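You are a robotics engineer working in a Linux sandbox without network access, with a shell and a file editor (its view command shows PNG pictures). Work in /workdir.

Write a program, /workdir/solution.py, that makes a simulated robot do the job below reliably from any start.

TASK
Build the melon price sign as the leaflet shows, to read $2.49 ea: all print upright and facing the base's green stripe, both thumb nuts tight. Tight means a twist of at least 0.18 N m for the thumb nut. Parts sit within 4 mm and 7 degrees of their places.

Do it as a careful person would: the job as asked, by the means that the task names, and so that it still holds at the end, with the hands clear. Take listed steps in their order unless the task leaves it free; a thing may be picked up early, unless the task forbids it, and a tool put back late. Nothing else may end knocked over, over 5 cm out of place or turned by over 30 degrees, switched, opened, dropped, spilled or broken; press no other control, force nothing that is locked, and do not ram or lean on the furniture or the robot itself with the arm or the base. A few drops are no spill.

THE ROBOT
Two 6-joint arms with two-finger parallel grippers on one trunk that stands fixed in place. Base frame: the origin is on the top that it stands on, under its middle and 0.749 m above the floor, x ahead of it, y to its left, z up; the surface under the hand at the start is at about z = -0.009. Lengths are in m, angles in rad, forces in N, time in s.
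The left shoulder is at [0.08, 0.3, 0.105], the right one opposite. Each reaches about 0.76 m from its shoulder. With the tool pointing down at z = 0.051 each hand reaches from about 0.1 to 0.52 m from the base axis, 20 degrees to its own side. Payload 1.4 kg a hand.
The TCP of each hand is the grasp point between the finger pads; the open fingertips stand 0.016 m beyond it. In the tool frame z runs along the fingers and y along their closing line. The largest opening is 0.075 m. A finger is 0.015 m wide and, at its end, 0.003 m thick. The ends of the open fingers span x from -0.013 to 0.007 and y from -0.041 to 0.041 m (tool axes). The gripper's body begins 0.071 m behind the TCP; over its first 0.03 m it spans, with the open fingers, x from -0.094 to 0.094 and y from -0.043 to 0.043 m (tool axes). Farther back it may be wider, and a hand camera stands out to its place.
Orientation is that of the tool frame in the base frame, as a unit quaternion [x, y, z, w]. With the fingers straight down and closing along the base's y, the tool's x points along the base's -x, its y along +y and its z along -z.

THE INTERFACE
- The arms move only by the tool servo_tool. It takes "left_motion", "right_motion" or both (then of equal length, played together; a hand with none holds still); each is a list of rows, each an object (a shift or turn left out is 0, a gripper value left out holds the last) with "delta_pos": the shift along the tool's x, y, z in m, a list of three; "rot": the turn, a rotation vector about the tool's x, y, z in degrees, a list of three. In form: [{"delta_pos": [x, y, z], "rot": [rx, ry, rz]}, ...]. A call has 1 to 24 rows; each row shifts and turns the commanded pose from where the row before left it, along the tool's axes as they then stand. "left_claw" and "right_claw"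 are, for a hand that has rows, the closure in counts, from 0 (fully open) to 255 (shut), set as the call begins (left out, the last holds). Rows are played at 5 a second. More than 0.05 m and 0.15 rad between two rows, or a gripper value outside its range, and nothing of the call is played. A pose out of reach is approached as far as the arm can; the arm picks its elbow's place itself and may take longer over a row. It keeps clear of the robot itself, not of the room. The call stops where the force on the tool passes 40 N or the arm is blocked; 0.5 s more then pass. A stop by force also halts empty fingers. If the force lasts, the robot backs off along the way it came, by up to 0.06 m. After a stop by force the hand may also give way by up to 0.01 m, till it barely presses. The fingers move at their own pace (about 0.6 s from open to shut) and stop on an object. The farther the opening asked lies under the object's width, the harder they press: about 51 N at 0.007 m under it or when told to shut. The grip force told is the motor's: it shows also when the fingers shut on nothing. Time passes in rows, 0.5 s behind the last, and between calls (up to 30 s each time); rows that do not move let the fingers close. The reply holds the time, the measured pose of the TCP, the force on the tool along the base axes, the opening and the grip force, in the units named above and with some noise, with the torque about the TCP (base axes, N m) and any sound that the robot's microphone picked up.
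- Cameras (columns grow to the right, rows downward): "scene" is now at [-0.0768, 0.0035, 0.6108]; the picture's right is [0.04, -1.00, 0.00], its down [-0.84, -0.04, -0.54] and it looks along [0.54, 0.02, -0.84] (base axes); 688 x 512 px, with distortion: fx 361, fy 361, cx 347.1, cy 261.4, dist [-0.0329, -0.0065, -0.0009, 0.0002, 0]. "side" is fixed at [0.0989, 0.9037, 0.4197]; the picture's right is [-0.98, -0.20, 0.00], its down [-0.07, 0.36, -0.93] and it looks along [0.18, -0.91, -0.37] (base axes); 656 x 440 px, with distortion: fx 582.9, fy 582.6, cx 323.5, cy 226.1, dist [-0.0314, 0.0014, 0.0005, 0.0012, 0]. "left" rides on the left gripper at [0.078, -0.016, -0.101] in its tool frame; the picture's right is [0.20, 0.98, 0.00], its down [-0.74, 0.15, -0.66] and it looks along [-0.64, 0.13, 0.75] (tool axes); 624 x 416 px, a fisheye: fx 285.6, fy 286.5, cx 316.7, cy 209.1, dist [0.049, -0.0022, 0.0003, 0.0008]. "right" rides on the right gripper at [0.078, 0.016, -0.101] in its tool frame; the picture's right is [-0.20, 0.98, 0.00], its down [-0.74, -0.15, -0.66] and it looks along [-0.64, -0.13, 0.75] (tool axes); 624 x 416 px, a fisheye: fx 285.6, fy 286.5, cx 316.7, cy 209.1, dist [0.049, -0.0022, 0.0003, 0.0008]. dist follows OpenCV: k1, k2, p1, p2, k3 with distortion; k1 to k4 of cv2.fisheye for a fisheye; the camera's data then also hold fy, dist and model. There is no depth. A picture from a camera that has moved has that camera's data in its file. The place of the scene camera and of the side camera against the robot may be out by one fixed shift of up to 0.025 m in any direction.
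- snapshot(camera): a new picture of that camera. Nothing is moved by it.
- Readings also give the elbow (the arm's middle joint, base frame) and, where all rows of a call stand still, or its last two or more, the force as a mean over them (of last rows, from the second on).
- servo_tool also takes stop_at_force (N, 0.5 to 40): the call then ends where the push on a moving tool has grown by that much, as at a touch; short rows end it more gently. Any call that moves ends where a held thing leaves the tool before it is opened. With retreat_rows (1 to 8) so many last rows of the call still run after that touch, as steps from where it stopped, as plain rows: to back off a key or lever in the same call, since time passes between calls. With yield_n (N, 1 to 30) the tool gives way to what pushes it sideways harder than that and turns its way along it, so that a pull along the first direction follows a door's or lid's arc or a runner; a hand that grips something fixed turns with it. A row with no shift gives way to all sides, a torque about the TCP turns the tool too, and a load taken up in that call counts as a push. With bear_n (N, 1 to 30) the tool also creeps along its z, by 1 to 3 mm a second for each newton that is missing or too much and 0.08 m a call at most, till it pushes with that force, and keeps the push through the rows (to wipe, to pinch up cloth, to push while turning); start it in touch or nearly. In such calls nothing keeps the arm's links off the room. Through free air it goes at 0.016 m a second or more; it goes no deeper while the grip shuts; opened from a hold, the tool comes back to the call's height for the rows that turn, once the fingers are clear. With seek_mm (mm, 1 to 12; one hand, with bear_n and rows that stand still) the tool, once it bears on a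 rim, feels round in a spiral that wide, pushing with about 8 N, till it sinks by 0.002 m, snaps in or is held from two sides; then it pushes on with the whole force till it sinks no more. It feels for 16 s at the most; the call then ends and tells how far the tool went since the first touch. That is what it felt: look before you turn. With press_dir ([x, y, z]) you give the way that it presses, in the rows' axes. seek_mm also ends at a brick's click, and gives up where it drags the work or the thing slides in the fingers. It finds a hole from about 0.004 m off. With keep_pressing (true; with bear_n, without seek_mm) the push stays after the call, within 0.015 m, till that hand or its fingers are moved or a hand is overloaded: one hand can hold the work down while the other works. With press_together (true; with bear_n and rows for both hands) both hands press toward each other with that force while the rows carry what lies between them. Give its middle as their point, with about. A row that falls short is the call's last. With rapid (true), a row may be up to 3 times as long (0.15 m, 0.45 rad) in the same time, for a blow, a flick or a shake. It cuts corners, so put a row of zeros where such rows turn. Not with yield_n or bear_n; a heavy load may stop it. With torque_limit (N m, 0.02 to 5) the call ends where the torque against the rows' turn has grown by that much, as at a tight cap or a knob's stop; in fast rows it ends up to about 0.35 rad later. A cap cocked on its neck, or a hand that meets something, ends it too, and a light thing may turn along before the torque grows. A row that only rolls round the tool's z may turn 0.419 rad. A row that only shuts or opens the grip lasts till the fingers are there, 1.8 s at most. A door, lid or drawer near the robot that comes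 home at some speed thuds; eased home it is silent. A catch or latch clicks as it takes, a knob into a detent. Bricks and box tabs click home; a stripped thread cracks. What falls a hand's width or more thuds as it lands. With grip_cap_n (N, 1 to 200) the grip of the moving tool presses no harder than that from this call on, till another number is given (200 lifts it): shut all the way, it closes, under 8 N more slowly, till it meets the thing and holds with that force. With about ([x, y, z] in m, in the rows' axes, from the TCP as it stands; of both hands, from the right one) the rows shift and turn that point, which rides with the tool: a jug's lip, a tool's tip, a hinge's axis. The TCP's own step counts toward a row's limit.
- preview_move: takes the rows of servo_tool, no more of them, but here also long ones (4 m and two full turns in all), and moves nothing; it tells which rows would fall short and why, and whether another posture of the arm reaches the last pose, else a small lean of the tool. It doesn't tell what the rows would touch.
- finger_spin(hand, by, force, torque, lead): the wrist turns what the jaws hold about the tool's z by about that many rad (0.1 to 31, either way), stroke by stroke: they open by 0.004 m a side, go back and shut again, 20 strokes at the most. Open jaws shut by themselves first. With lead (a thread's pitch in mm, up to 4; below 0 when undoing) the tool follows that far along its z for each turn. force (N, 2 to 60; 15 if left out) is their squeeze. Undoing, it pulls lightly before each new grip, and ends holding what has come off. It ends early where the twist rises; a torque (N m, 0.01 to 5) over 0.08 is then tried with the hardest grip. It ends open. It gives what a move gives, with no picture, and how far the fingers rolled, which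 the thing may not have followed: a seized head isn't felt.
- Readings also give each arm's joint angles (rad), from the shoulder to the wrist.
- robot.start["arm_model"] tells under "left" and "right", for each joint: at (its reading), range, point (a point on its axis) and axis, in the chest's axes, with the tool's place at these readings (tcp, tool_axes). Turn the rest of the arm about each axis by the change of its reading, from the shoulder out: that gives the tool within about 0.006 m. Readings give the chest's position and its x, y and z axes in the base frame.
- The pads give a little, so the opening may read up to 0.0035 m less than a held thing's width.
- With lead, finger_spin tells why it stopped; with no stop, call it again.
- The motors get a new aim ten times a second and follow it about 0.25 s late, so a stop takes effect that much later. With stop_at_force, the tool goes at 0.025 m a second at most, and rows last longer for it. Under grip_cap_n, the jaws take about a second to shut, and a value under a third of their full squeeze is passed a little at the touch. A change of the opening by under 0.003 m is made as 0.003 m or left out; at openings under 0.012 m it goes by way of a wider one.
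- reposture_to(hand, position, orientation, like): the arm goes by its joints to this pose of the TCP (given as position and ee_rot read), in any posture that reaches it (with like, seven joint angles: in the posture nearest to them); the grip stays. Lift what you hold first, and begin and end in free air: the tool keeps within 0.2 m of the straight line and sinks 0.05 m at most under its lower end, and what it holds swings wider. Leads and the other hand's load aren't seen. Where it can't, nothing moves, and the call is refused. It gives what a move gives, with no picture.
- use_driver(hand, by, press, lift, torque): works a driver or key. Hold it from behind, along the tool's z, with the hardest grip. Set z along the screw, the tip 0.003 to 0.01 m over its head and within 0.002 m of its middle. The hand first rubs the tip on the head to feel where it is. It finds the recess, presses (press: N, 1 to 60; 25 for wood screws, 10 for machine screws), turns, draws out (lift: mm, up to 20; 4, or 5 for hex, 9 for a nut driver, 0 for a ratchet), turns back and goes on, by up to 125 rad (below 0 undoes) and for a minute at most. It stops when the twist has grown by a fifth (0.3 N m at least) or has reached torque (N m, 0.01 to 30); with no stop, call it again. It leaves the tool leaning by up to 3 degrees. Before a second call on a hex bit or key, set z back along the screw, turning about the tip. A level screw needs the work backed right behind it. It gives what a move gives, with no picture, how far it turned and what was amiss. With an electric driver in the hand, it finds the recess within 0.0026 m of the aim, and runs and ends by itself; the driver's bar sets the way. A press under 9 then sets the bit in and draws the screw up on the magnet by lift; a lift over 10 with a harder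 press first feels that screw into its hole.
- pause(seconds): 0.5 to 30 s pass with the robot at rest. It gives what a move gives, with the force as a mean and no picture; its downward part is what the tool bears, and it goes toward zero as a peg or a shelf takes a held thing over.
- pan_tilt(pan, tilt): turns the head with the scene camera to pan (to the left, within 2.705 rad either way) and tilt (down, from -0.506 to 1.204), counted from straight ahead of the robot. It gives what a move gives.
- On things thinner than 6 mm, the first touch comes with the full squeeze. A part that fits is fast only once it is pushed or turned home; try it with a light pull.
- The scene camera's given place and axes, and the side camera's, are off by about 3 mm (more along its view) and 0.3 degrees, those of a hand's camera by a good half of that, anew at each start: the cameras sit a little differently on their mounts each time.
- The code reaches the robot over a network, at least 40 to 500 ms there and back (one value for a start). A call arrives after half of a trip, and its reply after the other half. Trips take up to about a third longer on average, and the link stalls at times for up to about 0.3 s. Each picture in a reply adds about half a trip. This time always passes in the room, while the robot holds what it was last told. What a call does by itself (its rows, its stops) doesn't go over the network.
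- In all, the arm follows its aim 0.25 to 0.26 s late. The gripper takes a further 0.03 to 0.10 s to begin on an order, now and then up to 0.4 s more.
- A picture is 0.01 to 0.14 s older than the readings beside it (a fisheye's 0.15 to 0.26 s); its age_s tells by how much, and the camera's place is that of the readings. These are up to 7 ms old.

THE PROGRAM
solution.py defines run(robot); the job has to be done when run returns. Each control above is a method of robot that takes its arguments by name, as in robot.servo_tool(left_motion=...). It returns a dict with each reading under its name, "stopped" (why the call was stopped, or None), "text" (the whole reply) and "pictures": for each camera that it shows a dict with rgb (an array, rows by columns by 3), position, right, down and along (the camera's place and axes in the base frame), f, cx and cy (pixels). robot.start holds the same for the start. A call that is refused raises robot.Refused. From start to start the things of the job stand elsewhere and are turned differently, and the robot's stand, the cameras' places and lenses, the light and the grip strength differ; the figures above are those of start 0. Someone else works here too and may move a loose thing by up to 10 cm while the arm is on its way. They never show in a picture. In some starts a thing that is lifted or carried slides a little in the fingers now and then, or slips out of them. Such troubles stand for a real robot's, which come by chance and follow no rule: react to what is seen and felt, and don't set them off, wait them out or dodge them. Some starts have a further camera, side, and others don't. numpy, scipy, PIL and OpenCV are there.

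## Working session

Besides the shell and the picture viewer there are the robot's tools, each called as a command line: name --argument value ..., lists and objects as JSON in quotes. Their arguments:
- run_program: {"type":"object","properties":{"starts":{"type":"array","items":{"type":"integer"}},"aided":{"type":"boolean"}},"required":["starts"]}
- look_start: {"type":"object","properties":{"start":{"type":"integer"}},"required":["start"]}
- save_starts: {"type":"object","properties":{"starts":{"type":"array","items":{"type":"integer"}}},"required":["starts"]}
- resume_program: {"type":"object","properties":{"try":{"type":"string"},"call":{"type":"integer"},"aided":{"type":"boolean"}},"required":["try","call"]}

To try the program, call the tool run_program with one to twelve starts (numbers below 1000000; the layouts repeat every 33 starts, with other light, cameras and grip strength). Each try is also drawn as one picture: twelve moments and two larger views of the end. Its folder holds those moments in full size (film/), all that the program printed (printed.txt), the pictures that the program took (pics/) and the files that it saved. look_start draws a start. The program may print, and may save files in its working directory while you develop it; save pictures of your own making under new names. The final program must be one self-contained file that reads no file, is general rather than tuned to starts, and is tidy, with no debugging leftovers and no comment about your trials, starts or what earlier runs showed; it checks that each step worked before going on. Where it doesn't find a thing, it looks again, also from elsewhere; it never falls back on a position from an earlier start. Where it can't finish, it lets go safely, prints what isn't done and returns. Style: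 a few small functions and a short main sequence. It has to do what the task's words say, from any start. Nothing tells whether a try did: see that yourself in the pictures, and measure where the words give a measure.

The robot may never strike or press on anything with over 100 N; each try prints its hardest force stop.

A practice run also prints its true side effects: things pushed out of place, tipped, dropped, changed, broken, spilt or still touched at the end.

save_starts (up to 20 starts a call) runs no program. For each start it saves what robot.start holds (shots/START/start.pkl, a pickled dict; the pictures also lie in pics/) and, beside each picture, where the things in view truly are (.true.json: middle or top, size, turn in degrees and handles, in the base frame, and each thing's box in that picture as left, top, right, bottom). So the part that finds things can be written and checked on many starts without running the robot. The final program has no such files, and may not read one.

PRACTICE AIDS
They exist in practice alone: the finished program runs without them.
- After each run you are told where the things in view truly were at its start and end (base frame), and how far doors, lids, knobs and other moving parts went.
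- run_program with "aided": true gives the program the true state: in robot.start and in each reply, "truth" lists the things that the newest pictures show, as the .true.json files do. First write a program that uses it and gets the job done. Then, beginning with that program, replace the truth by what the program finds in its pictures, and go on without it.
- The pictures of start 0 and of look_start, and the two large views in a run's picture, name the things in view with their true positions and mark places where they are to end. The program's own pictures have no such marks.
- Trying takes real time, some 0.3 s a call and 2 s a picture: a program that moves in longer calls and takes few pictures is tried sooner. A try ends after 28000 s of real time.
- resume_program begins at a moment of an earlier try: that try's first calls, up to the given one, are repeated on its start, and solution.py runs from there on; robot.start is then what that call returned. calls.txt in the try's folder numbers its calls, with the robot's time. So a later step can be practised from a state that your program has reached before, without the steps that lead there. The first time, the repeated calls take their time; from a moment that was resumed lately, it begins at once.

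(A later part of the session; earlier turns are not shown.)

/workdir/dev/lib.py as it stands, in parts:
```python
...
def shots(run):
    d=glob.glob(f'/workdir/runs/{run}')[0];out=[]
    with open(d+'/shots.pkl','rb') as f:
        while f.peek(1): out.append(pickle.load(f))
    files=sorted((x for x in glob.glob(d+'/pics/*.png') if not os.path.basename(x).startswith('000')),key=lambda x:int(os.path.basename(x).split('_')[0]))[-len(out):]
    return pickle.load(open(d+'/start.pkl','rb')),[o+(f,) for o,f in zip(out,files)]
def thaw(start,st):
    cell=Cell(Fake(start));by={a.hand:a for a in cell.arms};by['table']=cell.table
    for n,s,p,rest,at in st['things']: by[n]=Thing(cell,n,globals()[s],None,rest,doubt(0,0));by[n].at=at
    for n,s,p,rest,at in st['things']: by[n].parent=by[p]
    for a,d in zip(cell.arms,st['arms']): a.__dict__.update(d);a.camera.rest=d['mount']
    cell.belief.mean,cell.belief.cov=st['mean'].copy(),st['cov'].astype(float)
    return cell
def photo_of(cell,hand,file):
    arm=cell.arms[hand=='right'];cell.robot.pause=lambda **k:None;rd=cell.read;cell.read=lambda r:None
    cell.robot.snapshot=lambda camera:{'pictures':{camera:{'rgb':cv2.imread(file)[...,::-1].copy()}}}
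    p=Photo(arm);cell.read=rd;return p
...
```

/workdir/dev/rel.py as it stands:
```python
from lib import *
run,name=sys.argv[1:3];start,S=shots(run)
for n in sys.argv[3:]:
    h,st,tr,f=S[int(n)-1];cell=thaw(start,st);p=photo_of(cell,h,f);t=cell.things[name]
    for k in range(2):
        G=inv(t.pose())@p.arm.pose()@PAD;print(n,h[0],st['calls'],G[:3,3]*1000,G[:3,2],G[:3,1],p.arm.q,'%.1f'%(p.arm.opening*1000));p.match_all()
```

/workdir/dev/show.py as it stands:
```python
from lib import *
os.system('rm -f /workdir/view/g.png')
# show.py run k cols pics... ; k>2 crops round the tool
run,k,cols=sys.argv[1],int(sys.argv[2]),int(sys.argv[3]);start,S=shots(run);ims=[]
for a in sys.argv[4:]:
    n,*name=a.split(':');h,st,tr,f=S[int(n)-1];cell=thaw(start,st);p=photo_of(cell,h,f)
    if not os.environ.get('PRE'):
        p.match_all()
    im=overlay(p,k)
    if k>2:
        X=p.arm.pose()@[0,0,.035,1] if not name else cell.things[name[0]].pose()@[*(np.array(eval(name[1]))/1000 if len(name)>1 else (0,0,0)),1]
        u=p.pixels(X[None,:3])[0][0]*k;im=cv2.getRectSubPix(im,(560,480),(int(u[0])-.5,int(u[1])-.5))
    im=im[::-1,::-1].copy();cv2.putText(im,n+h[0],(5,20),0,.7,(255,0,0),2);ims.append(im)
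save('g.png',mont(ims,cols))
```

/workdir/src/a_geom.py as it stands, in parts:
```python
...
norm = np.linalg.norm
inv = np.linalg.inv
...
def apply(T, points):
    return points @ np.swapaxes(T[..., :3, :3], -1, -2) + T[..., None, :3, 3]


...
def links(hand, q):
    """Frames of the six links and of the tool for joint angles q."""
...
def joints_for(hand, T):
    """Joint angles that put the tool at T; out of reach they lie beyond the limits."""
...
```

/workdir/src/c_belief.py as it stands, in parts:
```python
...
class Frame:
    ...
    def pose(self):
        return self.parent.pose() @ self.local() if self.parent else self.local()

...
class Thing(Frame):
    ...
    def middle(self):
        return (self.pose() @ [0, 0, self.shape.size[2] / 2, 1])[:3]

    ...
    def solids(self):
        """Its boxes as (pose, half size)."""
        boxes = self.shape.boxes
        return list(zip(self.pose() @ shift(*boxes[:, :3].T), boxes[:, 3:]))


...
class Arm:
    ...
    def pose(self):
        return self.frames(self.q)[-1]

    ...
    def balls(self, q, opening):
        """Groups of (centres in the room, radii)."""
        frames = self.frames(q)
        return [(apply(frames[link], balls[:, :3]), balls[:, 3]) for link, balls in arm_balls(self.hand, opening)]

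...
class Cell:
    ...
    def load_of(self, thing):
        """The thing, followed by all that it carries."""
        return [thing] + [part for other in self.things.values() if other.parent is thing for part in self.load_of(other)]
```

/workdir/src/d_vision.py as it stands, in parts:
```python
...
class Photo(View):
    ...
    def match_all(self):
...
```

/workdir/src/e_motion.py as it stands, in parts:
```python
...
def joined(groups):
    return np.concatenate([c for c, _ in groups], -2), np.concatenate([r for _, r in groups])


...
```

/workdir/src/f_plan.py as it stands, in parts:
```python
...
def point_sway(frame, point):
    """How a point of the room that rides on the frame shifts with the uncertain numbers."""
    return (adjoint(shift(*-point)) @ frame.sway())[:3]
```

View /workdir/view/g.png

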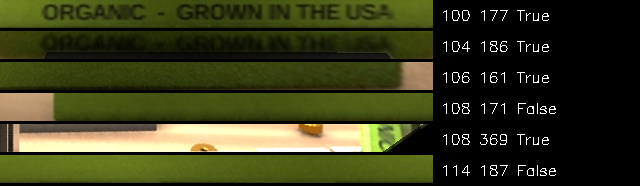

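```bash
cd /workdir; W=125 ./lg 018_start108 "FACE origin" 42; echo; W=125 ./lg 018_start114 "FACE origin" 14
```

```text
 659 FACE origin strip -1.00 4.74 1.00 0.70
 659 ink 0.049540155
 659 PLAN origin strip call 605 [('right', [-0.045, 0.011], 20)] 0.15
 666 pic 172 r [-0.7 -0.5 0. ] 
 668 pic 173 r [-0.2 -0.1 -0.2] 
 671 pic 174 r [ 0.1 -0.1 0. ] 
 675 GRIP 3.60
 680 pic 175 r [-0.1 -0.2 0. ] instrip:18/20
 680 PLAN origin strip call 623 [('right', [-0.044, 0.011], 19)] 0.09
 686 pic 176 r [-0.4 -0.3 0.2] base:23/33 instrip:18/20
 686 .. [ 2.9 -3.6 31.7] [ 3.2 -1.2 34. ] [0.4, -0.4, 1.2]
 698 pic 177 r [ 0.9 0.2 -0.2] base:22/29 instrip:18/20
 699 pic 178 l [ 0.1 -0.4 -0.1] base:15/23 instrip:24/30
 699 .. [-7.8 0.3 24.4] [-6.9 2.9 24.9] [1.0, -2.3, 4.9]
 699 STEP (-1,)
 704 pic 179 r [ 0.5 0.3 -0.4] base:23/29 instrip:18/20
 705 moved origin strip [10.9 28.6 9.5 31.1] [ 2.7 -0.3 -1.5 -4.8 45.6 -3.3]
 705 pic 180 l [-0. -0. -0.] base:15/24 instrip:25/31
 705 .. [-6.4 0.8 23.6] [-7.1 1.1 6.9] [-0.3, -1.6, 7.7]
 709 pic 181 r [ 0.1 0.1 -0.1] base:22/32 instrip:17/19
 710 moved post 1 [ 3. 10.1 2.5 8.4] [ 1.4 0.8 0.1 18.6 -13.9 17.8]
 710 moved origin strip [13.6 27.7 9.8 34.1] [ -2.1 -0.3 -4.4 -11.4 106.4 -1.4]
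 710 pic 182 l [0. 0.1 0.1] base:15/24 instrip:28/34
 710 .. [-8.8 2.1 23.8] [-10.7 0.5 -1.7] [0.2, -3.6, 7.2]
 715 pic 183 r [-0. 0.5 -0.3] base:20/29 instrip:16/19
 716 moved origin strip [16.6 29.6 9. 34.4] [ 1.5 -0.5 -3.3 -10. 85.5 -6.9]
 716 pic 184 l [-0. -0. -0.1] base:16/23 instrip:29/34
 716 .. [-7. 0.5 23.4] [-7.7 2.1 2.5] [0.3, -3.7, 8.9]
 720 pic 185 r [ 0.4 0.4 -0.1] base:21/32 instrip:15/19
 722 moved post 1 [ 4.2 10.4 3.5 7.4] [ -0.3 -0.1 0.1 11.5 -27.5 28.8]
 722 moved origin strip [16.9 32.1 9.5 33.1] [ 0.4 0.1 -7.1 -5. 148.1 4.2]
 722 pic 186 l [-0. -0. -0.] base:15/24 instrip:27/33
 722 .. [ 0.8 1.1 23.4] [-5.4 5.8 -8.3] [1.7, -2.7, 9.0]
 727 pic 187 r [-1.2 0.1 0.2] base:16/20 post1:13/31 instrip:11/20
 728 moved post 1 [6.4 9. 4.3 7.2] [ 0.2 -0.7 0.1 36.8 -5.9 9.5]
 728 pic 188 l [ 0. -0. -0.] base:16/23 instrip:9/20 nut2:1/6
 728 .. [-4.9 1.7 5.7] [-8.5 34.8 15.1] [1.6, -4.2, 7.2]
 733 moved base [31.8 80.2 17.9 77.3] [ 1.4 1.4 0. -0. 0. -8.5]
 733 moved origin strip [14. 22.5 10.9 22.7] [ 1.3 0.1 -11.6 10.6 149.3 -3.4]
 733 pic 189 r [ 1. -1. 0.2] base:13/22 instrip:14/22
 734 pic 190 l [-0. -0. 0.] base:15/24 instrip:12/25
 734 .. [ -0.5 -15.3 8.7] [ -5.8 29.7 -18.1] [0.8, 1.4, -0.4]

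 851 FACE origin strip 1.00 5.08 1.00 0.94
 851 ink 0.028443148
 851 PLAN origin strip call 692 [('right', [-0.045, 0.015], 30)] 0.20
 858 pic 188 r [-0.1 0. 0. ] instrip:3/27
 858 SETBACK the origin strip is not where it was
 922 choose base [82.4]
 922 choose tile holder [91.3]
 922 choose post holder [90.5]
 922 choose panel holder [94.1]
 922 choose leaflet [83.5]
 922 choose origin strip [97.]
 922 choose cross bar [97.]
 922 choose nut 1 [91.1]
 922 choose nut 2 [72.]
```

```bash
cd /workdir; W=125 ./lg 018_start114 " 922 PLAN" 9; cd dev; python show.py 018_start114 1 2 187 188 203 205
```

```text
 922 PLAN origin strip call 742 [('right', [-0.045, 0.015], 30)] 0.20
 934 moved origin strip [16.8 25.1 3. 18.8] [ 6.4 -13.6 0. 0. -0. -2.6]
 934 pic 203 r [0.3 0.3 0.3] 
 940 moved origin strip [17.7 26.6 6.2 26.9] [ 2.6 -8.6 0. -0. -0. -0.7]
 940 pic 204 r [0.1 0.1 0. ] 
 940 the right forearm leant on something, up to 4 N
 942 the right forearm leant on something, up to 8 N
 943 the right forearm leant on something, up to 5 N
 947 moved origin strip [ 9.8 19.1 7.9 19.4] [ 0.2 -4.5 0. 0. 0. -2.6]
```

View /workdir/view/g.png

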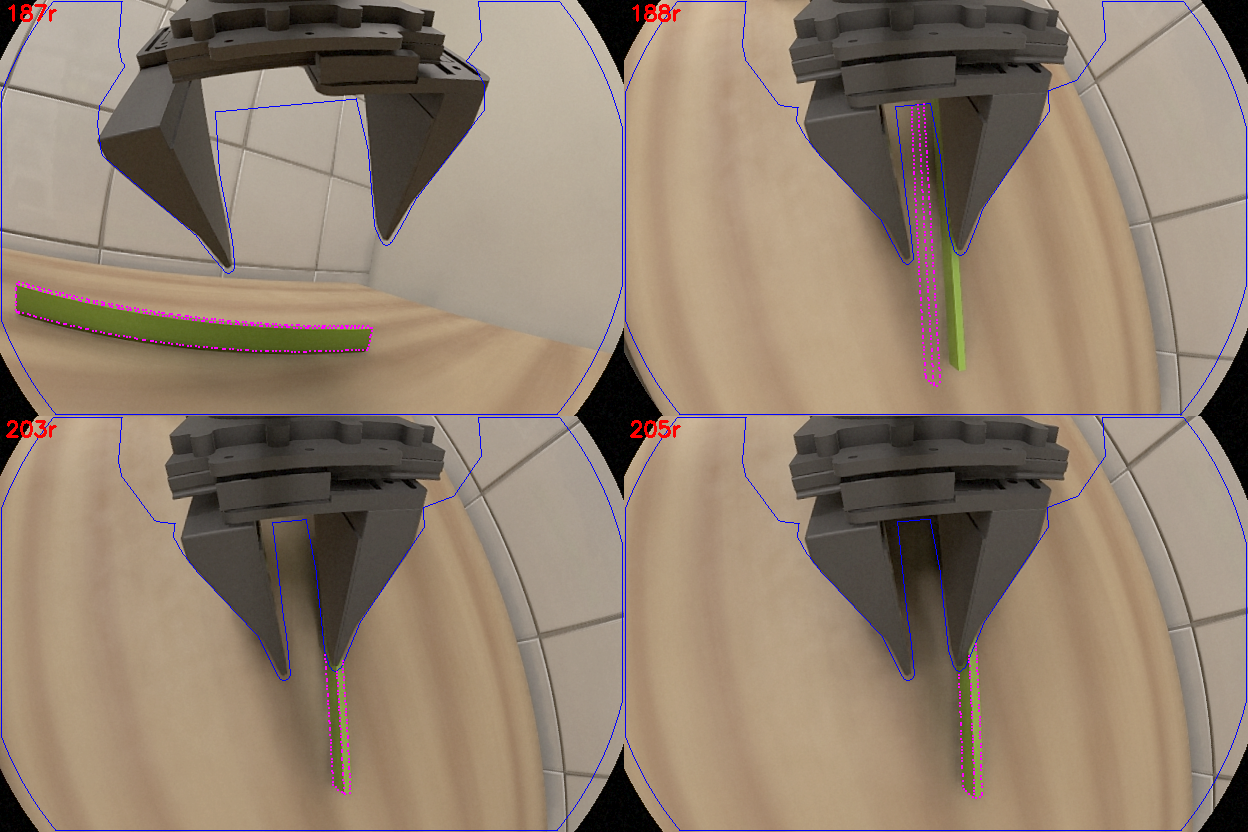

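```bash
cd /workdir/dev; cat > near.py <<'E'
from lib import *
start,S=shots(sys.argv[1])
for n in sys.argv[2:]:
    h,st,tr,f=S[int(n)-1];cell=thaw(start,st)
    for a in cell.arms:
        c,r=joined(a.balls(a.q,a.opening)[1:]);out=[]
        for t in cell.things.values():
            g=np.min([norm(np.maximum(np.abs(apply(inv(T),c))-half,0),axis=1)-r for T,half in t.solids()],0);out.append((round(1000*g.min()),t.name,int(g.argmin())))
        print(n,h[0],a.hand,a.q,a.pose()[:3,3]*100,sorted(out)[:3],'aim-q',joints_for(a.hand,a.aim)-a.q)
E
python near.py 018_start114 188 203 204 205 | grep " right "; python rel.py 018_start114 "origin strip" 188 203 204 205; ls ../runs/018_start114/film | head -20; grep -h "leant\|struck\|hit" ../runs/018_*/log.txt | cut -c5- | sed 's/, up.*//' | sort | uniq -c
```

```text
188 r right [ 0.11  1.04  0.76  1.11 -0.55  1.42] [ 59.68 -36.43   4.85] [(25, 'origin strip', 46), (46, 'leaflet', 11), (46, 'post 2', 3)] aim-q [ 0.    0.01  0.   -0.   -0.01  0.01]
203 r right [ 0.11  1.04  0.78  1.09 -0.54  1.42] [ 59.5  -36.28   3.88] [(15, 'origin strip', 46), (45, 'post 2', 3), (46, 'leaflet', 11)] aim-q [ 0.    0.01 -0.02 -0.   -0.01  0.01]
204 r right [ 0.11  1.2   0.41  1.28 -0.56  1.42] [ 61.38 -35.86   5.62] [(23, 'post 2', 4), (31, 'origin strip', 33), (44, 'leaflet', 11)] aim-q [-0.01 -0.04  0.09 -0.05 -0.01  0.  ]
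205 r right [ 0.1   1.34  0.28  1.34 -0.56  1.45] [ 61.16 -36.84   1.89] [(0, 'origin strip', 45), (14, 'post 2', 3), (51, 'leaflet', 10)] aim-q [-0.02  0.03  0.02 -0.05  0.01  0.01]
188 r 696 [-26.02   8.43  48.32] [-0.48 -0.25 -0.84] [-0.12  0.97 -0.22] [ 0.11  1.04  0.76  1.11 -0.55  1.42] 22.4
188 r 696 [-26.02   8.43  48.32] [-0.48 -0.25 -0.84] [-0.12  0.97 -0.22] [ 0.11  1.04  0.76  1.11 -0.55  1.42] 22.4
203 r 747 [-24.77  11.3   38.72] [-0.48 -0.24 -0.84] [-0.12  0.97 -0.21] [ 0.11  1.04  0.78  1.09 -0.54  1.42] 21.8
203 r 747 [-31.58  25.11  38.52] [-0.48 -0.24 -0.84] [-0.12  0.97 -0.21] [ 0.11  1.04  0.78  1.09 -0.54  1.42] 21.8
204 r 753 [-24.42   6.66  56.27] [-0.48 -0.26 -0.84] [-0.12  0.97 -0.23] [ 0.11  1.2   0.41  1.28 -0.56  1.42] 21.8
204 r 753 [-27.19  15.35  56.06] [-0.48 -0.26 -0.84] [-0.12  0.97 -0.23] [ 0.11  1.2   0.41  1.28 -0.56  1.42] 21.8
205 r 760 [-37.19  16.55  18.89] [-0.5  -0.2  -0.84] [-0.14  0.98 -0.15] [ 0.1   1.34  0.28  1.34 -0.56  1.45] 21.8
205 r 760 [-37.23  21.    18.53] [-0.5  -0.2  -0.84] [-0.14  0.98 -0.15] [ 0.1   1.34  0.28  1.34 -0.56  1.45] 21.8
00_0s.png
01_39s.png
02_106s.png
03_178s.png
04_250s.png
05_349s.png
06_485s.png
07_666s.png
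08_864s.png
09_1066s.png
10_1248s.png
11_1452s.png
      5  the left forearm leant on something
     10  the right forearm leant on something
```

```bash
cd /workdir; W=125 ./lg 018_start102 " 426 PLAN" 17; W=125 ./lg 018_start102 " 737 PLAN" 12; cd dev; python near.py 018_start102 81 82 83 84 | cut -c1-200
```

```text
 426 PLAN tile 9 call 306 [('left', [-0.0, 0.054], -30)] 0.10
 436 pic 87 l [-0.7 -1.2 1.4] base:29/41 tile9:22/22
 436 .. [ 2.6 -0.6 65.5] [ 2.6 -0.3 66. ] [-1.3, 3.1, -2.0]
 445 right hand out of reach, approached as far as the arm can: row 10 (row 10: the arm would meet the other arm; short by 0.
 449 SETBACK the right arm fell short
 452 pic 88 l [ 0.2 -0.8 0.1] base:26/42 tile9:20/22
 461 PLAN tile 9 call 325 [('left', [0.001, 0.056], -29)] 0.11
 469 pic 89 l [ 0.6 0.1 -0.6] base:31/42 tile9:22/23
 469 .. [ 5.5 -2.2 51.9] [ 5.5 -1.8 52.3] [-2.9, 4.6, -1.6]
 471 SETBACK the left arm fell short
 474 pic 90 l [0.1 0.3 0. ] base:31/42 tile9:22/22
 481 PLAN tile 9 call 335 [('left', [0.001, 0.06], -29)] 0.11
 489 pic 91 l [-0.7 -0.9 0.7] base:26/41 tile9:22/22
 489 .. [-7.4 0.2 54.8] [-7.4 -0.2 55.1] [-1.5, 4.3, -1.0]
 491 SETBACK the left arm fell short
 494 pic 92 l [-0.7 0. 0.1] base:23/35 tile9:22/22
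 570 choose base [78.1]
 737 PLAN post 1 call 518 [('right', [0.0, 0.125], -60), ('left', [0.0, 0.06], -140), ('right', [0.0, 0.095], -20)] 0.96
 752 moved post holder [22.2 55.2 7.6 53.5] [ -3.3 -10.1 0. 0. 0. 56.4]
 752 moved tile holder [19.4 27.8 3.4 27.4] [ 5.9 -10.1 0. 0. 0. -1.6]
 752 pic 143 r [ 2.6 -0.9 0.3] 
 758 pic 144 r [-0.2 1.4 0.8] post1:9/23 post2:23/58
 765 pic 145 r [ 0.6 -1.1 -0.4] post2:26/57
 772 GRIP 5.90
 775 SETBACK the post 1 is not between the fingers
 845 choose base [82.9]
 845 choose tile holder [86.2]
 845 choose post holder [72.5]
 845 choose panel holder [91.9]
81 r left [-1.25  0.26  1.68  0.82 -0.27 -0.96] [18.83 -8.28  9.14] [(27, 'tile 3.', 31), (60, 'tile ea', 31), (64, 'base', 32)] aim-q [-0.01  0.02  0.01 -0.02  0.    0.01]
81 r right [ 0.36 -0.02  1.88  1.48 -0.25 -1.97] [ 29.22 -20.99  11.29] [(23, 'tile 4', 45), (36, 'tile 2.', 33), (71, 'tile $', 48)] aim-q [ 0.   -0.01  0.   -0.    0.   -0.  ]
82 l left [-1.25  0.26  1.68  0.82 -0.27 -0.96] [18.83 -8.28  9.15] [(27, 'tile 3.', 31), (60, 'tile ea', 31), (64, 'base', 32)] aim-q [-0.01  0.02  0.01 -0.02  0.    0.01]
82 l right [ 0.36 -0.02  1.88  1.48 -0.25 -1.97] [ 29.26 -20.99  11.29] [(23, 'tile 4', 45), (36, 'tile 2.', 33), (71, 'tile $', 48)] aim-q [ 0.   -0.01  0.   -0.    0.   -0.  ]
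83 l left [-0.94 -0.12  2.05  1.43  0.51  1.91] [22.99 16.09  9.93] [(17, 'tile 9', 32), (44, 'tile ea', 74), (47, 'tile 5', 53)] aim-q [ 0.01 -0.02  0.02 -0.    0.01  0.  ]
83 l right [ 0.01 -0.61  1.46  1.46 -0.01 -1.98] [ 25.95 -26.18  40.23] [(138, 'nut 1', 0), (202, 'base', 0), (219, 'tile $', 0)] aim-q [-0.01  0.   -0.02  0.01  0.02  0.01]
84 l left [-0.92 -0.12  2.06  1.43  0.51  1.91] [23.07 16.75  9.74] [(15, 'tile 9', 32), (45, 'tile ea', 74), (48, 'tile 5', 74)] aim-q [ 0.   -0.01  0.01 -0.    0.   -0.  ]
84 l right [ 0.01 -0.61  1.46  1.46 -0.01 -1.98] [ 25.96 -26.17  40.23] [(138, 'nut 1', 0), (202, 'base', 0), (219, 'tile $', 0)] aim-q [-0.01  0.   -0.02  0.01  0.02  0.01]
```

```bash
cd /workdir/dev; python near.py 018_start102 87 88 89 90 | cut -c1-200; python rel.py 018_start102 "post 1" 143 144 145; python show.py 018_start102 1 2 88 143 144 145
```

```text
87 l left [-1.12  0.92  0.39  1.36 -0.18 -0.49] [ 29.31 -17.25  14.83] [(-1, 'tile 9', 51), (63, 'tile 4', 45), (86, 'tile 2.', 46)] aim-q [-0.   -0.01  0.03 -0.03 -0.01 -0.01]
87 l right [-0.46 -0.6   1.45  1.49 -0.04 -2.02] [ 25.58 -36.71  39.93] [(137, 'nut 1', 0), (201, 'base', 0), (218, 'tile $', 0)] aim-q [-0.04  0.01 -0.   -0.01  0.04  0.04]
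88 l left [-1.12  0.77  0.91  0.98 -0.18 -0.5 ] [ 29.32 -17.57   8.98] [(-1, 'tile 9', 51), (16, 'tile 4', 46), (54, 'base', 45)] aim-q [-0.   -0.03  0.03 -0.02  0.   -0.  ]
88 l right [ 0.55 -0.59  1.51  1.46 -0.12 -1.54] [ 21.69 -16.88  36.24] [(137, 'nut 1', 0), (201, 'base', 0), (217, 'tile $', 0)] aim-q [-0.01 -0.   -0.    0.    0.01 -0.  ]
89 l left [-1.12  0.82  0.63  1.22 -0.17 -0.49] [ 29.28 -17.1   13.76] [(-1, 'tile 9', 51), (54, 'tile 4', 45), (80, 'tile 2.', 46)] aim-q [-0.01  0.08 -0.14  0.07 -0.01 -0.01]
89 l right [-0.46 -0.61  1.45  1.48 -0.04 -1.63] [ 24.78 -36.05  38.69] [(137, 'nut 1', 0), (201, 'base', 0), (218, 'tile $', 0)] aim-q [-0.04  0.01 -0.    0.01  0.05  0.04]
90 l left [-1.12  0.83  0.61  1.23 -0.18 -0.49] [ 29.3  -17.15  14.14] [(-1, 'tile 9', 36), (58, 'tile 4', 45), (82, 'tile 2.', 46)] aim-q [ 0.   -0.01  0.02 -0.01 -0.   -0.  ]
90 l right [-0.46 -0.61  1.45  1.48 -0.04 -1.63] [ 24.78 -36.05  38.7 ] [(137, 'nut 1', 0), (201, 'base', 0), (215, 'tile 2.', 0)] aim-q [-0.04  0.01 -0.    0.01  0.05  0.04]
143 r 523 [ 42.63  15.89 154.83] [-0.87  0.04 -0.49] [-0.03 -1.   -0.03] [0.56 0.77 0.9  0.81 0.81 0.62] 35.9
143 r 523 [ 48.04  29.58 152.22] [-0.86  0.09 -0.5 ] [-0.09 -1.   -0.02] [0.56 0.77 0.9  0.81 0.81 0.62] 35.9
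144 r 529 [ 38.91   6.91 151.18] [-0.87  0.02 -0.49] [-0.02 -1.   -0.02] [0.59 0.73 0.96 0.81 0.85 0.67] 35.7
144 r 529 [ 37.86   5.34 151.1 ] [-0.87  0.02 -0.49] [-0.01 -1.   -0.02] [0.59 0.73 0.96 0.81 0.85 0.67] 35.7
145 r 536 [ 18.12  11.96 143.6 ] [-0.88  0.02 -0.48] [-0.01 -1.   -0.03] [0.62 0.8  0.89 0.78 0.83 0.63] 35.7
145 r 536 [ 18.87  13.24 143.33] [-0.87  0.03 -0.48] [-0.02 -1.   -0.03] [0.62 0.8  0.89 0.78 0.83 0.63] 35.7
```

View /workdir/view/g.png

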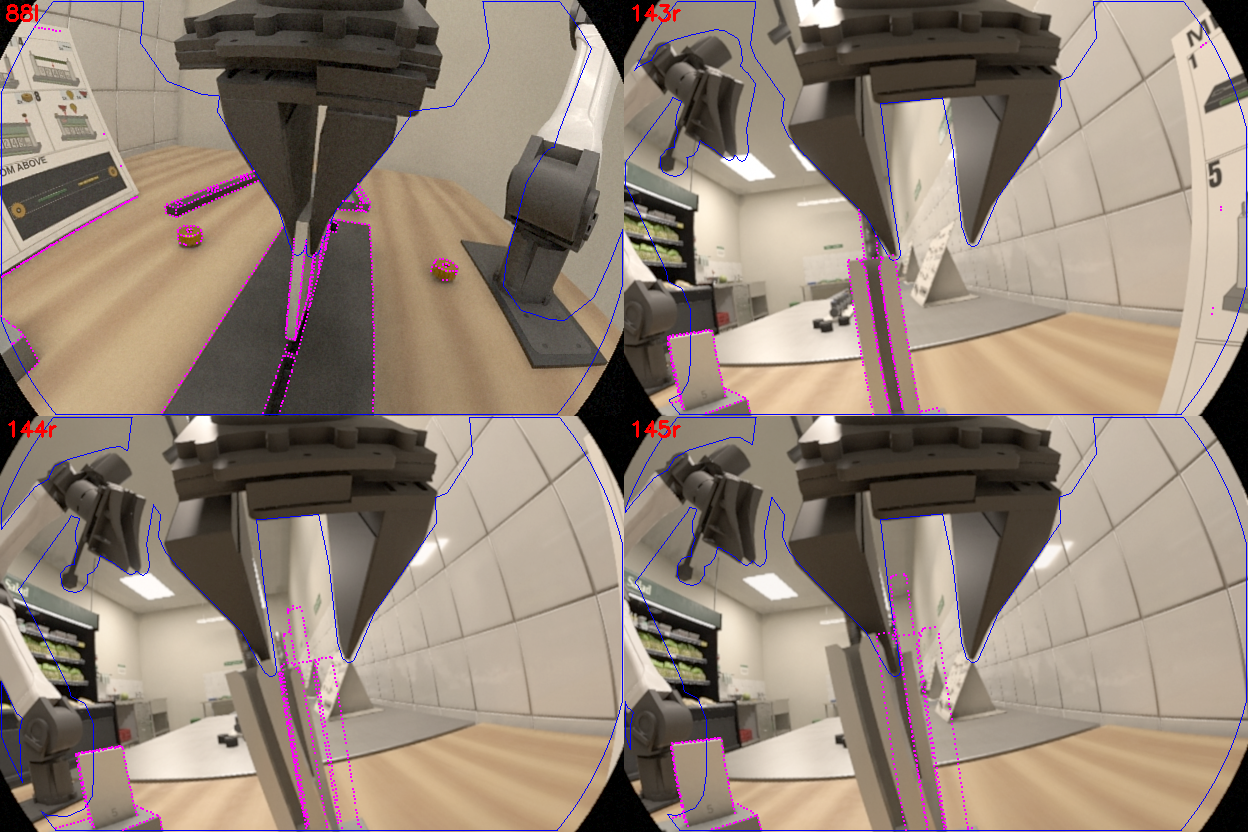

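```bash
cd /workdir/dev; cat > arr.py <<'E'
from lib import *
for run in sys.argv[1:]:
    start,S=shots(run);lastq={};out=[]
    for n,(h,st,tr,f) in enumerate(S,1):
        q=st['arms'][h=='right']['q'];far=norm(q-lastq.get(h,q))>.5;lastq[h]=q
        if not far or not st['things'] or abs(q[1]+.3)+abs(q[2]-1.45)<.06: continue
        cell=thaw(start,st);p=photo_of(cell,h,f);a=p.arm
        roots=[t for t in cell.things.values() if t.parent is cell.table];B={t:inv(t.pose())@a.pose() for t in roots}
        sd={t:np.sqrt(np.trace((lambda J:J@cell.belief.cov@J.T)(point_sway(a,a.pose()[:3,3])-point_sway(t,a.pose()[:3,3])))) for t in roots}
        p.match_all();t=max(roots,key=lambda t:sum(p.found[x] for x in cell.load_of(t)))
        out.append((norm((inv(t.pose())@a.pose()-B[t])[:3,3])*1000,sd[t]*1000,norm((a.aim-links(h,a.q)[-1])[:3,3])*1000,n,h=='right'))
    o=np.array(out);print(run,len(o),'corr',np.percentile(o[:,0],[50,90]),'sd',np.median(o[:,1]).round(1),'lag',np.percentile(o[:,2],[50,90]),' '.join('%d%s:%.0f'%(r[3],'lr'[int(r[4])],r[0]) for r in o if r[0]>6))
    for a in cell.arms: print('   ',(cell.belief.mean[a.at].reshape(4,6)[[0,2,3]]*1000).round(1).tolist(),(cell.belief.mean[a.stand.at]*1000).round(0))
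E
(python arr.py 018_start100 018_start102 018_start104 > /tmp/a0 &) ; python arr.py 018_start106 018_start108 018_start114; sleep 8; cat /tmp/a0
```

```text
018_start106 49 corr [0.91 3.96] sd 1.2 lag [4.78 9.11] 40r:8 41r:10 161l:7 403r:7
    [[-4.7, -3.4, -8.5, -3.1, 63.3, -55.4], [2.5, 0.2, 0.0, 1.5, 2.7, 0.8], [0.0, 1.3, 1.7, 13.6, 12.3, -0.0]] [12. -0. -1. -6.  2. -2.]
    [[2.9, -6.8, -7.4, -64.0, 21.1, -104.3], [2.4, 0.2, -0.0, 2.0, 3.1, 0.8], [0.0, 0.9, 1.2, 7.9, 9.7, 0.0]] [-2. -0.  1. -3. 12.  1.]
018_start108 44 corr [0.84 1.52] sd 1.2 lag [3.58 7.76] 213l:9
    [[0.3, 6.0, -13.1, -6.1, -2.5, -15.0], [2.6, 0.2, 0.0, 1.5, 2.0, 0.6], [0.0, 1.2, 1.7, 5.6, 11.1, 0.0]] [-5.  0.  0.  1. -4.  0.]
    [[0.8, 9.9, -2.6, 22.9, -4.8, -17.2], [2.3, 0.2, -0.0, 2.1, 1.7, 0.7], [0.0, 0.8, 2.5, 9.0, 10.5, 0.0]] [  6.  -1.  -1.  -2. -10.   0.]
018_start114 36 corr [1.45 9.21] sd 1.3 lag [4.8  7.86] 161r:7 203r:15 220r:10 237r:8 254r:10 271r:9 288r:10
    [[-5.2, 4.7, 3.5, 30.3, 38.6, -20.9], [2.7, 0.2, -0.0, 1.5, 2.7, 0.9], [0.0, 1.0, 1.5, 7.1, 7.9, 0.0]] [-4. -3.  3. -5. -3. -3.]
    [[3.0, 9.0, 8.4, 74.6, -19.0, 4.8], [2.7, 0.3, -0.0, 1.5, 1.9, 0.6], [0.0, 1.2, 1.2, 12.2, 7.1, -0.0]] [ 11.   3.  -2.  10. -13.   1.]
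018_start100 50 corr [1.05 2.27] sd 1.1 lag [3.9  7.18] 
    [[-2.4, -11.1, -6.1, -79.7, -50.4, 19.4], [2.4, 0.2, -0.0, 1.5, 2.3, 0.6], [0.0, 1.1, 1.4, 8.6, 10.3, 0.0]] [-4.  2.  2.  8.  9. -1.]
    [[1.4, 13.1, -9.9, 5.0, -40.6, 35.5], [2.8, 0.2, -0.0, 2.2, 2.2, 0.4], [0.0, 0.8, 1.4, 7.3, 15.2, -0.0]] [ 8. -2. -1.  1. -6.  1.]
018_start102 24 corr [1.77 6.99] sd 1.4 lag [6.4  9.21] 143r:15 160r:11 177l:8
    [[10.6, -3.0, -3.9, -10.2, -36.9, 103.8], [2.3, 0.2, 0.0, 0.6, 1.9, 0.7], [0.0, 1.2, 1.0, 11.0, 8.4, 0.0]] [11.  4. -1.  2.  6.  5.]
    [[5.6, -2.1, -2.6, -111.7, 6.0, 50.8], [2.0, 0.2, 0.0, 1.0, 2.7, 0.5], [0.0, 1.2, 0.7, 1.8, 12.9, 0.0]] [-10.  -4.   1.   2.   5.   3.]
018_start104 56 corr [0.74 1.58] sd 1.1 lag [4.84 7.46] 
    [[3.1, 4.9, -12.4, 14.8, 4.0, 17.7], [2.8, 0.2, 0.0, 1.9, 1.9, 0.9], [0.0, 0.8, 2.4, 9.6, 13.0, 0.0]] [ 8.  3. -1.  4. -1.  2.]
    [[1.8, 1.0, -4.7, -29.3, 13.5, 60.4], [2.5, 0.3, -0.0, 1.7, 2.1, 0.7], [0.0, 1.1, 1.1, 8.0, 14.2, 0.0]] [-0.  2.  1. -2.  3.  1.]
```

```bash
cd /workdir/dev; cat > evo.py <<'E'
from lib import *
start,S=shots(sys.argv[1]);k=int(sys.argv[2])
for n in sys.argv[3:]:
    h,st,tr,f=S[int(n)-1];cell=thaw(start,st);a=cell.arms[k];m,sd=cell.belief.mean,np.sqrt(np.diag(cell.belief.cov));I=lambda x:(x*1000).round().astype(int)
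    print(n,I(m[a.at[:6]]),I(sd[a.at[:6]]),I(m[a.stand.at]),I(m[cell.table.at[2]]),[I(cell.things[x].middle()[:2]).tolist() for x in('base','star topper','tile 5','cross bar','name panel')])
E
python evo.py 018_start102 1 17 40 100 142 146; echo "truth base 276,-220 star 448,13 tile5 288,156 bar 454,-468 panel 315,-536";  python evo.py 018_start114 1 17 100 186; echo "truth 304,-96  384,159  284,302  167,-214  380,-395"; python evo.py 018_start104 1 17 100 400; echo "truth 137,21 388,128 267,389 407,-244 319,-188"
```

```text
17 [  -3   -3   -5 -117   19   63] [4 4 7 6 3 3] [-10  -3   0   0   6  -1] 2 [[293, -222], [463, 13], [301, 154], [475, -468], [336, -539]]
40 [   3    2  -10 -109    8   54] [4 2 3 3 1 3] [-9 -3  0  2  4  1] 2 [[293, -222], [465, 12], [303, 154], [474, -469], [335, -539]]
100 [   4    0   -8 -111    6   51] [4 2 3 2 1 3] [-9 -3  0  2  3  2] 1 [[292, -221], [464, 13], [303, 155], [473, -469], [334, -537]]
142 [   4   -2   -3 -111    6   51] [3 1 2 2 1 2] [-10  -3   0   2   4   2] 1 [[293, -222], [464, 12], [303, 156], [474, -469], [335, -537]]
146 [   4   -3   -2 -111    6   50] [3 1 2 2 1 2] [-10  -3   0   2   5   2] 1 [[293, -222], [456, 15], [291, 156], [473, -469], [335, -537]]
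truth base 276,-220 star 448,13 tile5 288,156 bar 454,-468 panel 315,-536
17 [ -1   7  11  74 -15   9] [4 4 7 6 2 4] [ 9  3 -1  7 -9  0] -2 [[289, -95], [368, 161], [267, 303], [152, -214], [367, -394]]
100 [  2   6  10  74 -20   6] [4 1 3 3 1 3] [  9   4  -2  11 -10   1] -2 [[288, -95], [367, 161], [267, 303], [151, -213], [365, -394]]
186 [  2   8   8  75 -19   5] [4 1 3 2 1 2] [  9   4  -3  11 -12   1] -1 [[289, -95], [366, 156], [267, 304], [151, -213], [365, -395]]
truth 304,-96  384,159  284,302  167,-214  380,-395
17 [  2   3  -3 -31  16  65] [4 4 7 6 4 4] [-1  1  1 -4  1  1] -5 [[140, 22], [390, 131], [269, 392], [412, -242], [325, -186]]
100 [  1   4  -9 -28  13  62] [4 3 3 3 1 3] [-1  1  1 -3  3  1] -3 [[140, 22], [390, 130], [269, 392], [411, -242], [324, -186]]
400 [  1   2  -6 -29  14  62] [3 1 2 1 0 2] [ 0  2  1 -2  3  1] -3 [[139, 23], [370, 132], [269, 393], [138, 23], [139, 23]]
truth 137,21 388,128 267,389 407,-244 319,-188
```

```bash
cd /workdir/dev; python near.py 018_start102 143 144 160 161| grep right | cut -c1-200; python rel.py 018_start102 "post 1" 160 161; python evo.py 018_start102 1 160;  python near.py 018_start106 40 41 403| grep right | cut -c1-200; PRE=1 python show.py 018_start102 1 2 143 160
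```

```text
143 r right [0.56 0.77 0.9  0.81 0.81 0.62] [47.71  9.29 15.95] [(0, 'post 2', 39), (25, 'post 1', 33), (49, 'star topper', 31)] aim-q [ 0.03 -0.02  0.06 -0.02 -0.   -0.  ]
144 r right [0.59 0.73 0.96 0.81 0.85 0.67] [45.53  9.9  15.57] [(6, 'post 2', 36), (20, 'post 1', 33), (44, 'star topper', 31)] aim-q [ 0.03 -0.    0.02  0.03  0.01 -0.  ]
160 r right [0.56 0.76 0.94 0.8  0.82 0.62] [47.33  8.88 14.73] [(-3, 'post 2', 36), (26, 'post 1', 33), (42, 'star topper', 31)] aim-q [ 0.03 -0.01  0.03 -0.01  0.    0.01]
161 r right [0.6  0.74 0.96 0.77 0.81 0.6 ] [46.25 10.37 15.36] [(3, 'post 2', 36), (20, 'post 1', 33), (43, 'star topper', 31)] aim-q [ 0.03 -0.    0.03  0.02  0.01 -0.01]
160 r 594 [ 47.58  16.15 142.65] [-0.86  0.03 -0.5 ] [-0.04 -1.    0.  ] [0.56 0.76 0.94 0.8  0.82 0.62] 35.7
160 r 594 [ 57.49  20.68 142.48] [-0.86  0.03 -0.5 ] [-0.04 -1.    0.  ] [0.56 0.76 0.94 0.8  0.82 0.62] 35.7
161 r 600 [ 40.16   8.85 148.94] [-0.87  0.02 -0.49] [-0.02 -1.   -0.02] [0.6  0.74 0.96 0.77 0.81 0.6 ] 35.7
161 r 600 [ 39.73   8.43 148.49] [-0.87  0.02 -0.5 ] [-0.02 -1.   -0.01] [0.6  0.74 0.96 0.77 0.81 0.6 ] 35.7
160 [   6   -3   -2 -111    6   51] [3 1 2 2 1 2] [-10  -3   0   2   5   3] 1 [[292, -222], [460, 13], [301, 155], [473, -469], [334, -538]]
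40 r right [0.94 0.98 0.47 1.23 0.61 0.91] [33.12 19.74 12.8 ] [(-1, 'tile 2.', 49), (52, 'tile 7', 32), (61, 'tile 3.', 47)] aim-q [0.   0.   0.01 0.   0.01 0.  ]
41 r right [ 0.88  0.32  1.46  0.83 -0.57 -0.56] [39.58  1.16 15.41] [(-1, 'tile 2.', 32), (64, 'tile $', 45), (115, 'base', 45)] aim-q [-0.   -0.01  0.   -0.   -0.01 -0.01]
403 r right [0.77 0.99 0.57 0.75 0.41 0.45] [47.67 18.53 13.12] [(-1, 'melon topper', 49), (20, 'cross bar', 31), (25, 'name panel', 31)] aim-q [ 0.02 -0.02  0.06 -0.03  0.01 -0.  ]
```

View /workdir/view/g.png

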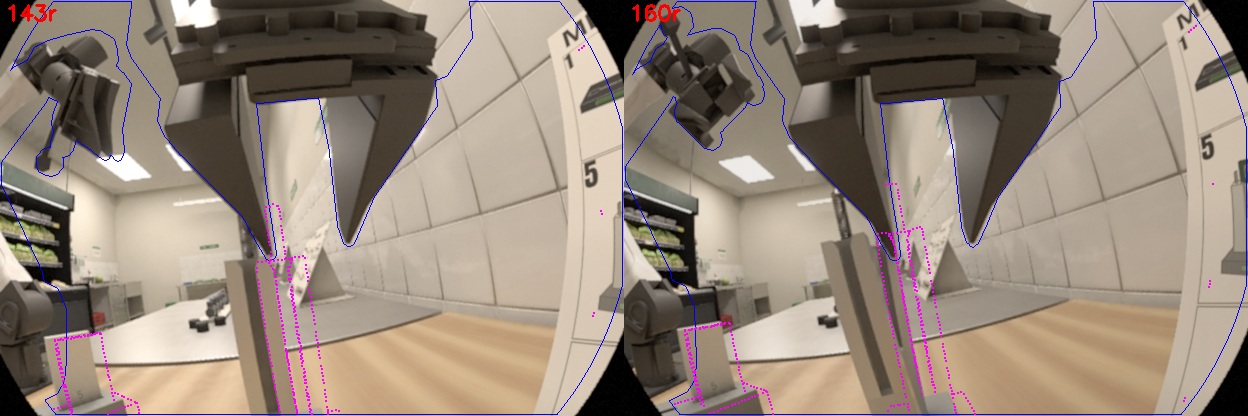

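```bash
cd /workdir/dev; cat cal.py
```

```text
from lib import *
import lib,inspect,textwrap
src=open('/workdir/src/d_vision.py').read();a=src.index('    def edges(self');b=src.index('SPHERE =')
exec(textwrap.dedent(src[a:b]).replace('def edges','def edges2').replace('return found[:, 3:5]','return found[:, :3], found[:, 3:5]'),lib.__dict__);edges2=lib.edges2
def fields(shape,P):
    x,y,z=(P*1000).T;X,Y,Z=np.eye(3);near=lambda a,b:np.abs(a-b)<.05;o=lambda m,v:np.asarray(m,float)[:,None]*v;w,d,h=shape.size*1000
    F={}
    if shape is POST:
        top=shape.boxes[1,5]*2000;st=z>top+.01;r=np.c_[x-STUD,y,0*x];r/=norm(r,axis=1)[:,None]+1e-9;g=(np.abs(y)<5)&(x>3)&~st&(z>76);w=2*np.abs(x).max(initial=12);d=shape.size[1]*1000
        F=dict(xlo=o(x<-11,X),xhi=o(x>11.3,X),d=o((np.abs(y)>8.5)*np.sign(y)/2,Y),top=o(near(z,top),Z),groove=o((g&(z<top-.01))*np.sign(y)/2,Y),mouth=o((g&near(z,top))*np.sign(y)/2,Y),floor=o(g&(x<6)&(z<top-.01),X),floortop=o(g&(x<6)&near(z,top),X),
               flare=o(g&near(z,140),Z),studx=o(st,X),studr=o(st&(z<h-.01),r),tipr=o(near(z,h),r),studtop=o(near(z,h),Z),shoulder=o(near(z,165.5),Z),taper=o(near(z,5),Z))
    elif shape is NUT:
        r=np.c_[x,y,0*x];R=norm(r,axis=1);r/=R[:,None]
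        F=dict(r=o((R>10)&(z<14.9),r),rtop=o((R>10)&(z>14.9),r),low=o(z<4.7,Z),hole=o(R<6,r),sh=o(near(z,14),Z),top=o(z>14.9,Z))
    elif shape in (BASE,STRIP,PANEL,BAR,TILE,PANEL_HOLDER,POST_HOLDER):
        F=dict(w=o((np.abs(x)>w/2-2.1)*np.sign(x)/2,X),d=o((np.abs(y)>d/2-.01)*np.sign(y)/2,Y),h=o(z>h-.01,Z))
        if shape in (STRIP,PANEL,TILE): F.update(footd=o(near(z,0)*np.sign(y)/2,Y),rise=o(near(z,3),Z))
        if shape is BAR:
            hole_=(np.abs(np.abs(x)-119)<6)&(np.abs(y)<6);r=np.c_[x-119*np.sign(x),y,0*x];r/=norm(r,axis=1)[:,None];sl=(np.abs(x)<70)&(np.abs(y)<5)
            F.update(holex=o(hole_*np.sign(x),X),holer=o(hole_,r),slotx=o(sl*np.sign(x),X),slotw=o(sl*np.sign(np.abs(x)-45)*np.sign(x)/2,X),slotd=o(sl*np.sign(y)/2,Y))
    return F
NAME={id(v):k for k,v in globals().items() if isinstance(v,Shape)}
def collect(run,step):
    start,S=shots(run);out=[]
    for h,st,tr,f in S[int(os.environ.get('A',16)):int(os.environ.get('B',9999)):step]:
        cell=thaw(start,st);p=photo_of(cell,h,f);b=cell.belief
        def loosen():
            p.arm.camera.loosen(doubt(1.5,.3))
            for t in cell.things.values():
                if t.parent in cell.arms: t.loosen(doubt(1.5,1.))
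                elif t.shape in (POST,BAR,NUT,STRIP,PANEL): t.loosen(doubt([.5,.5,.0],[.2,.2 if t.shape is POST else 0,1.5 if t.shape is POST else .2]))
        loosen();prior=b.mean.copy(),b.root();p.match_all()
        things=[t for t in cell.things.values() if p.expected[t]>5 and p.share(t)>.45]
        if not things: continue
        P,pix,nor,kinds,num,own,H=edges2(p,things);off,wt=p.contrasts(pix,nor,kinds,5.5);cols={}
        for i,t in enumerate(things):
            m=own==i
            for k,v in fields(t.shape,apply(inv(t.pose()),P[m])).items():
                cols.setdefault(NAME[id(t.shape)]+'.'+k,np.zeros(len(H)))[m]=(H[m][:,t.at[:3]]*v).sum(1)*.001
        A=H@prior[1];u,s,vt=np.linalg.svd(A,full_matrices=False);k=(s>.3).sum();z0=vt[:k]@np.linalg.solve(prior[1],b.mean-prior[0]);A=u[:,:k]*s[:k]
        out.append([A,cols,off+(A@z0)[:,None],wt,num,z0])
    return out
if __name__=='__main__':
    from multiprocessing import Pool
    runs=[os.path.basename(r) for a in sys.argv[2:] for r in glob.glob('/workdir/runs/'+a)]
    D=sum(Pool(2).starmap(collect,[(r,int(sys.argv[1])) for r in runs]),[]);keys=sorted({k for d in D for k in d[1]});th=np.zeros(len(keys))
    for d in D: d[1]=np.stack([d[1].get(k,np.zeros(len(d[0]))) for k in keys],1)
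    for width in np.geomspace(2,.7,14):
        N=np.eye(len(keys));g=np.zeros(len(keys));back=[]
        for A,B,off,wt,num,z in D:
            pull=wt*np.exp(-.5*((off-(A@z+B@th)[:,None])/width)**2);tot=pull.sum(1)+.15;tr=1-.15/tot;y=(pull*off).sum(1)/(pull.sum(1)+1e-9)
            W=tr/(.2+.06*np.bincount(num,tr)[num]);K=inv(np.eye(A.shape[1])+A.T*W@A);C=A.T*W@B;a=A.T*W@y
            N+=B.T*W@B-C.T@K@C;g+=B.T*W@y-C.T@K@a;back.append((K,C,a))
        th=np.linalg.solve(N,g)
        for d,(K,C,a) in zip(D,back): d[5]=K@(a-C@th)
    print(len(D),', '.join('%s %.2f±%.2f'%x for x in zip(keys,th,np.sqrt(np.diag(inv(N))))))
```

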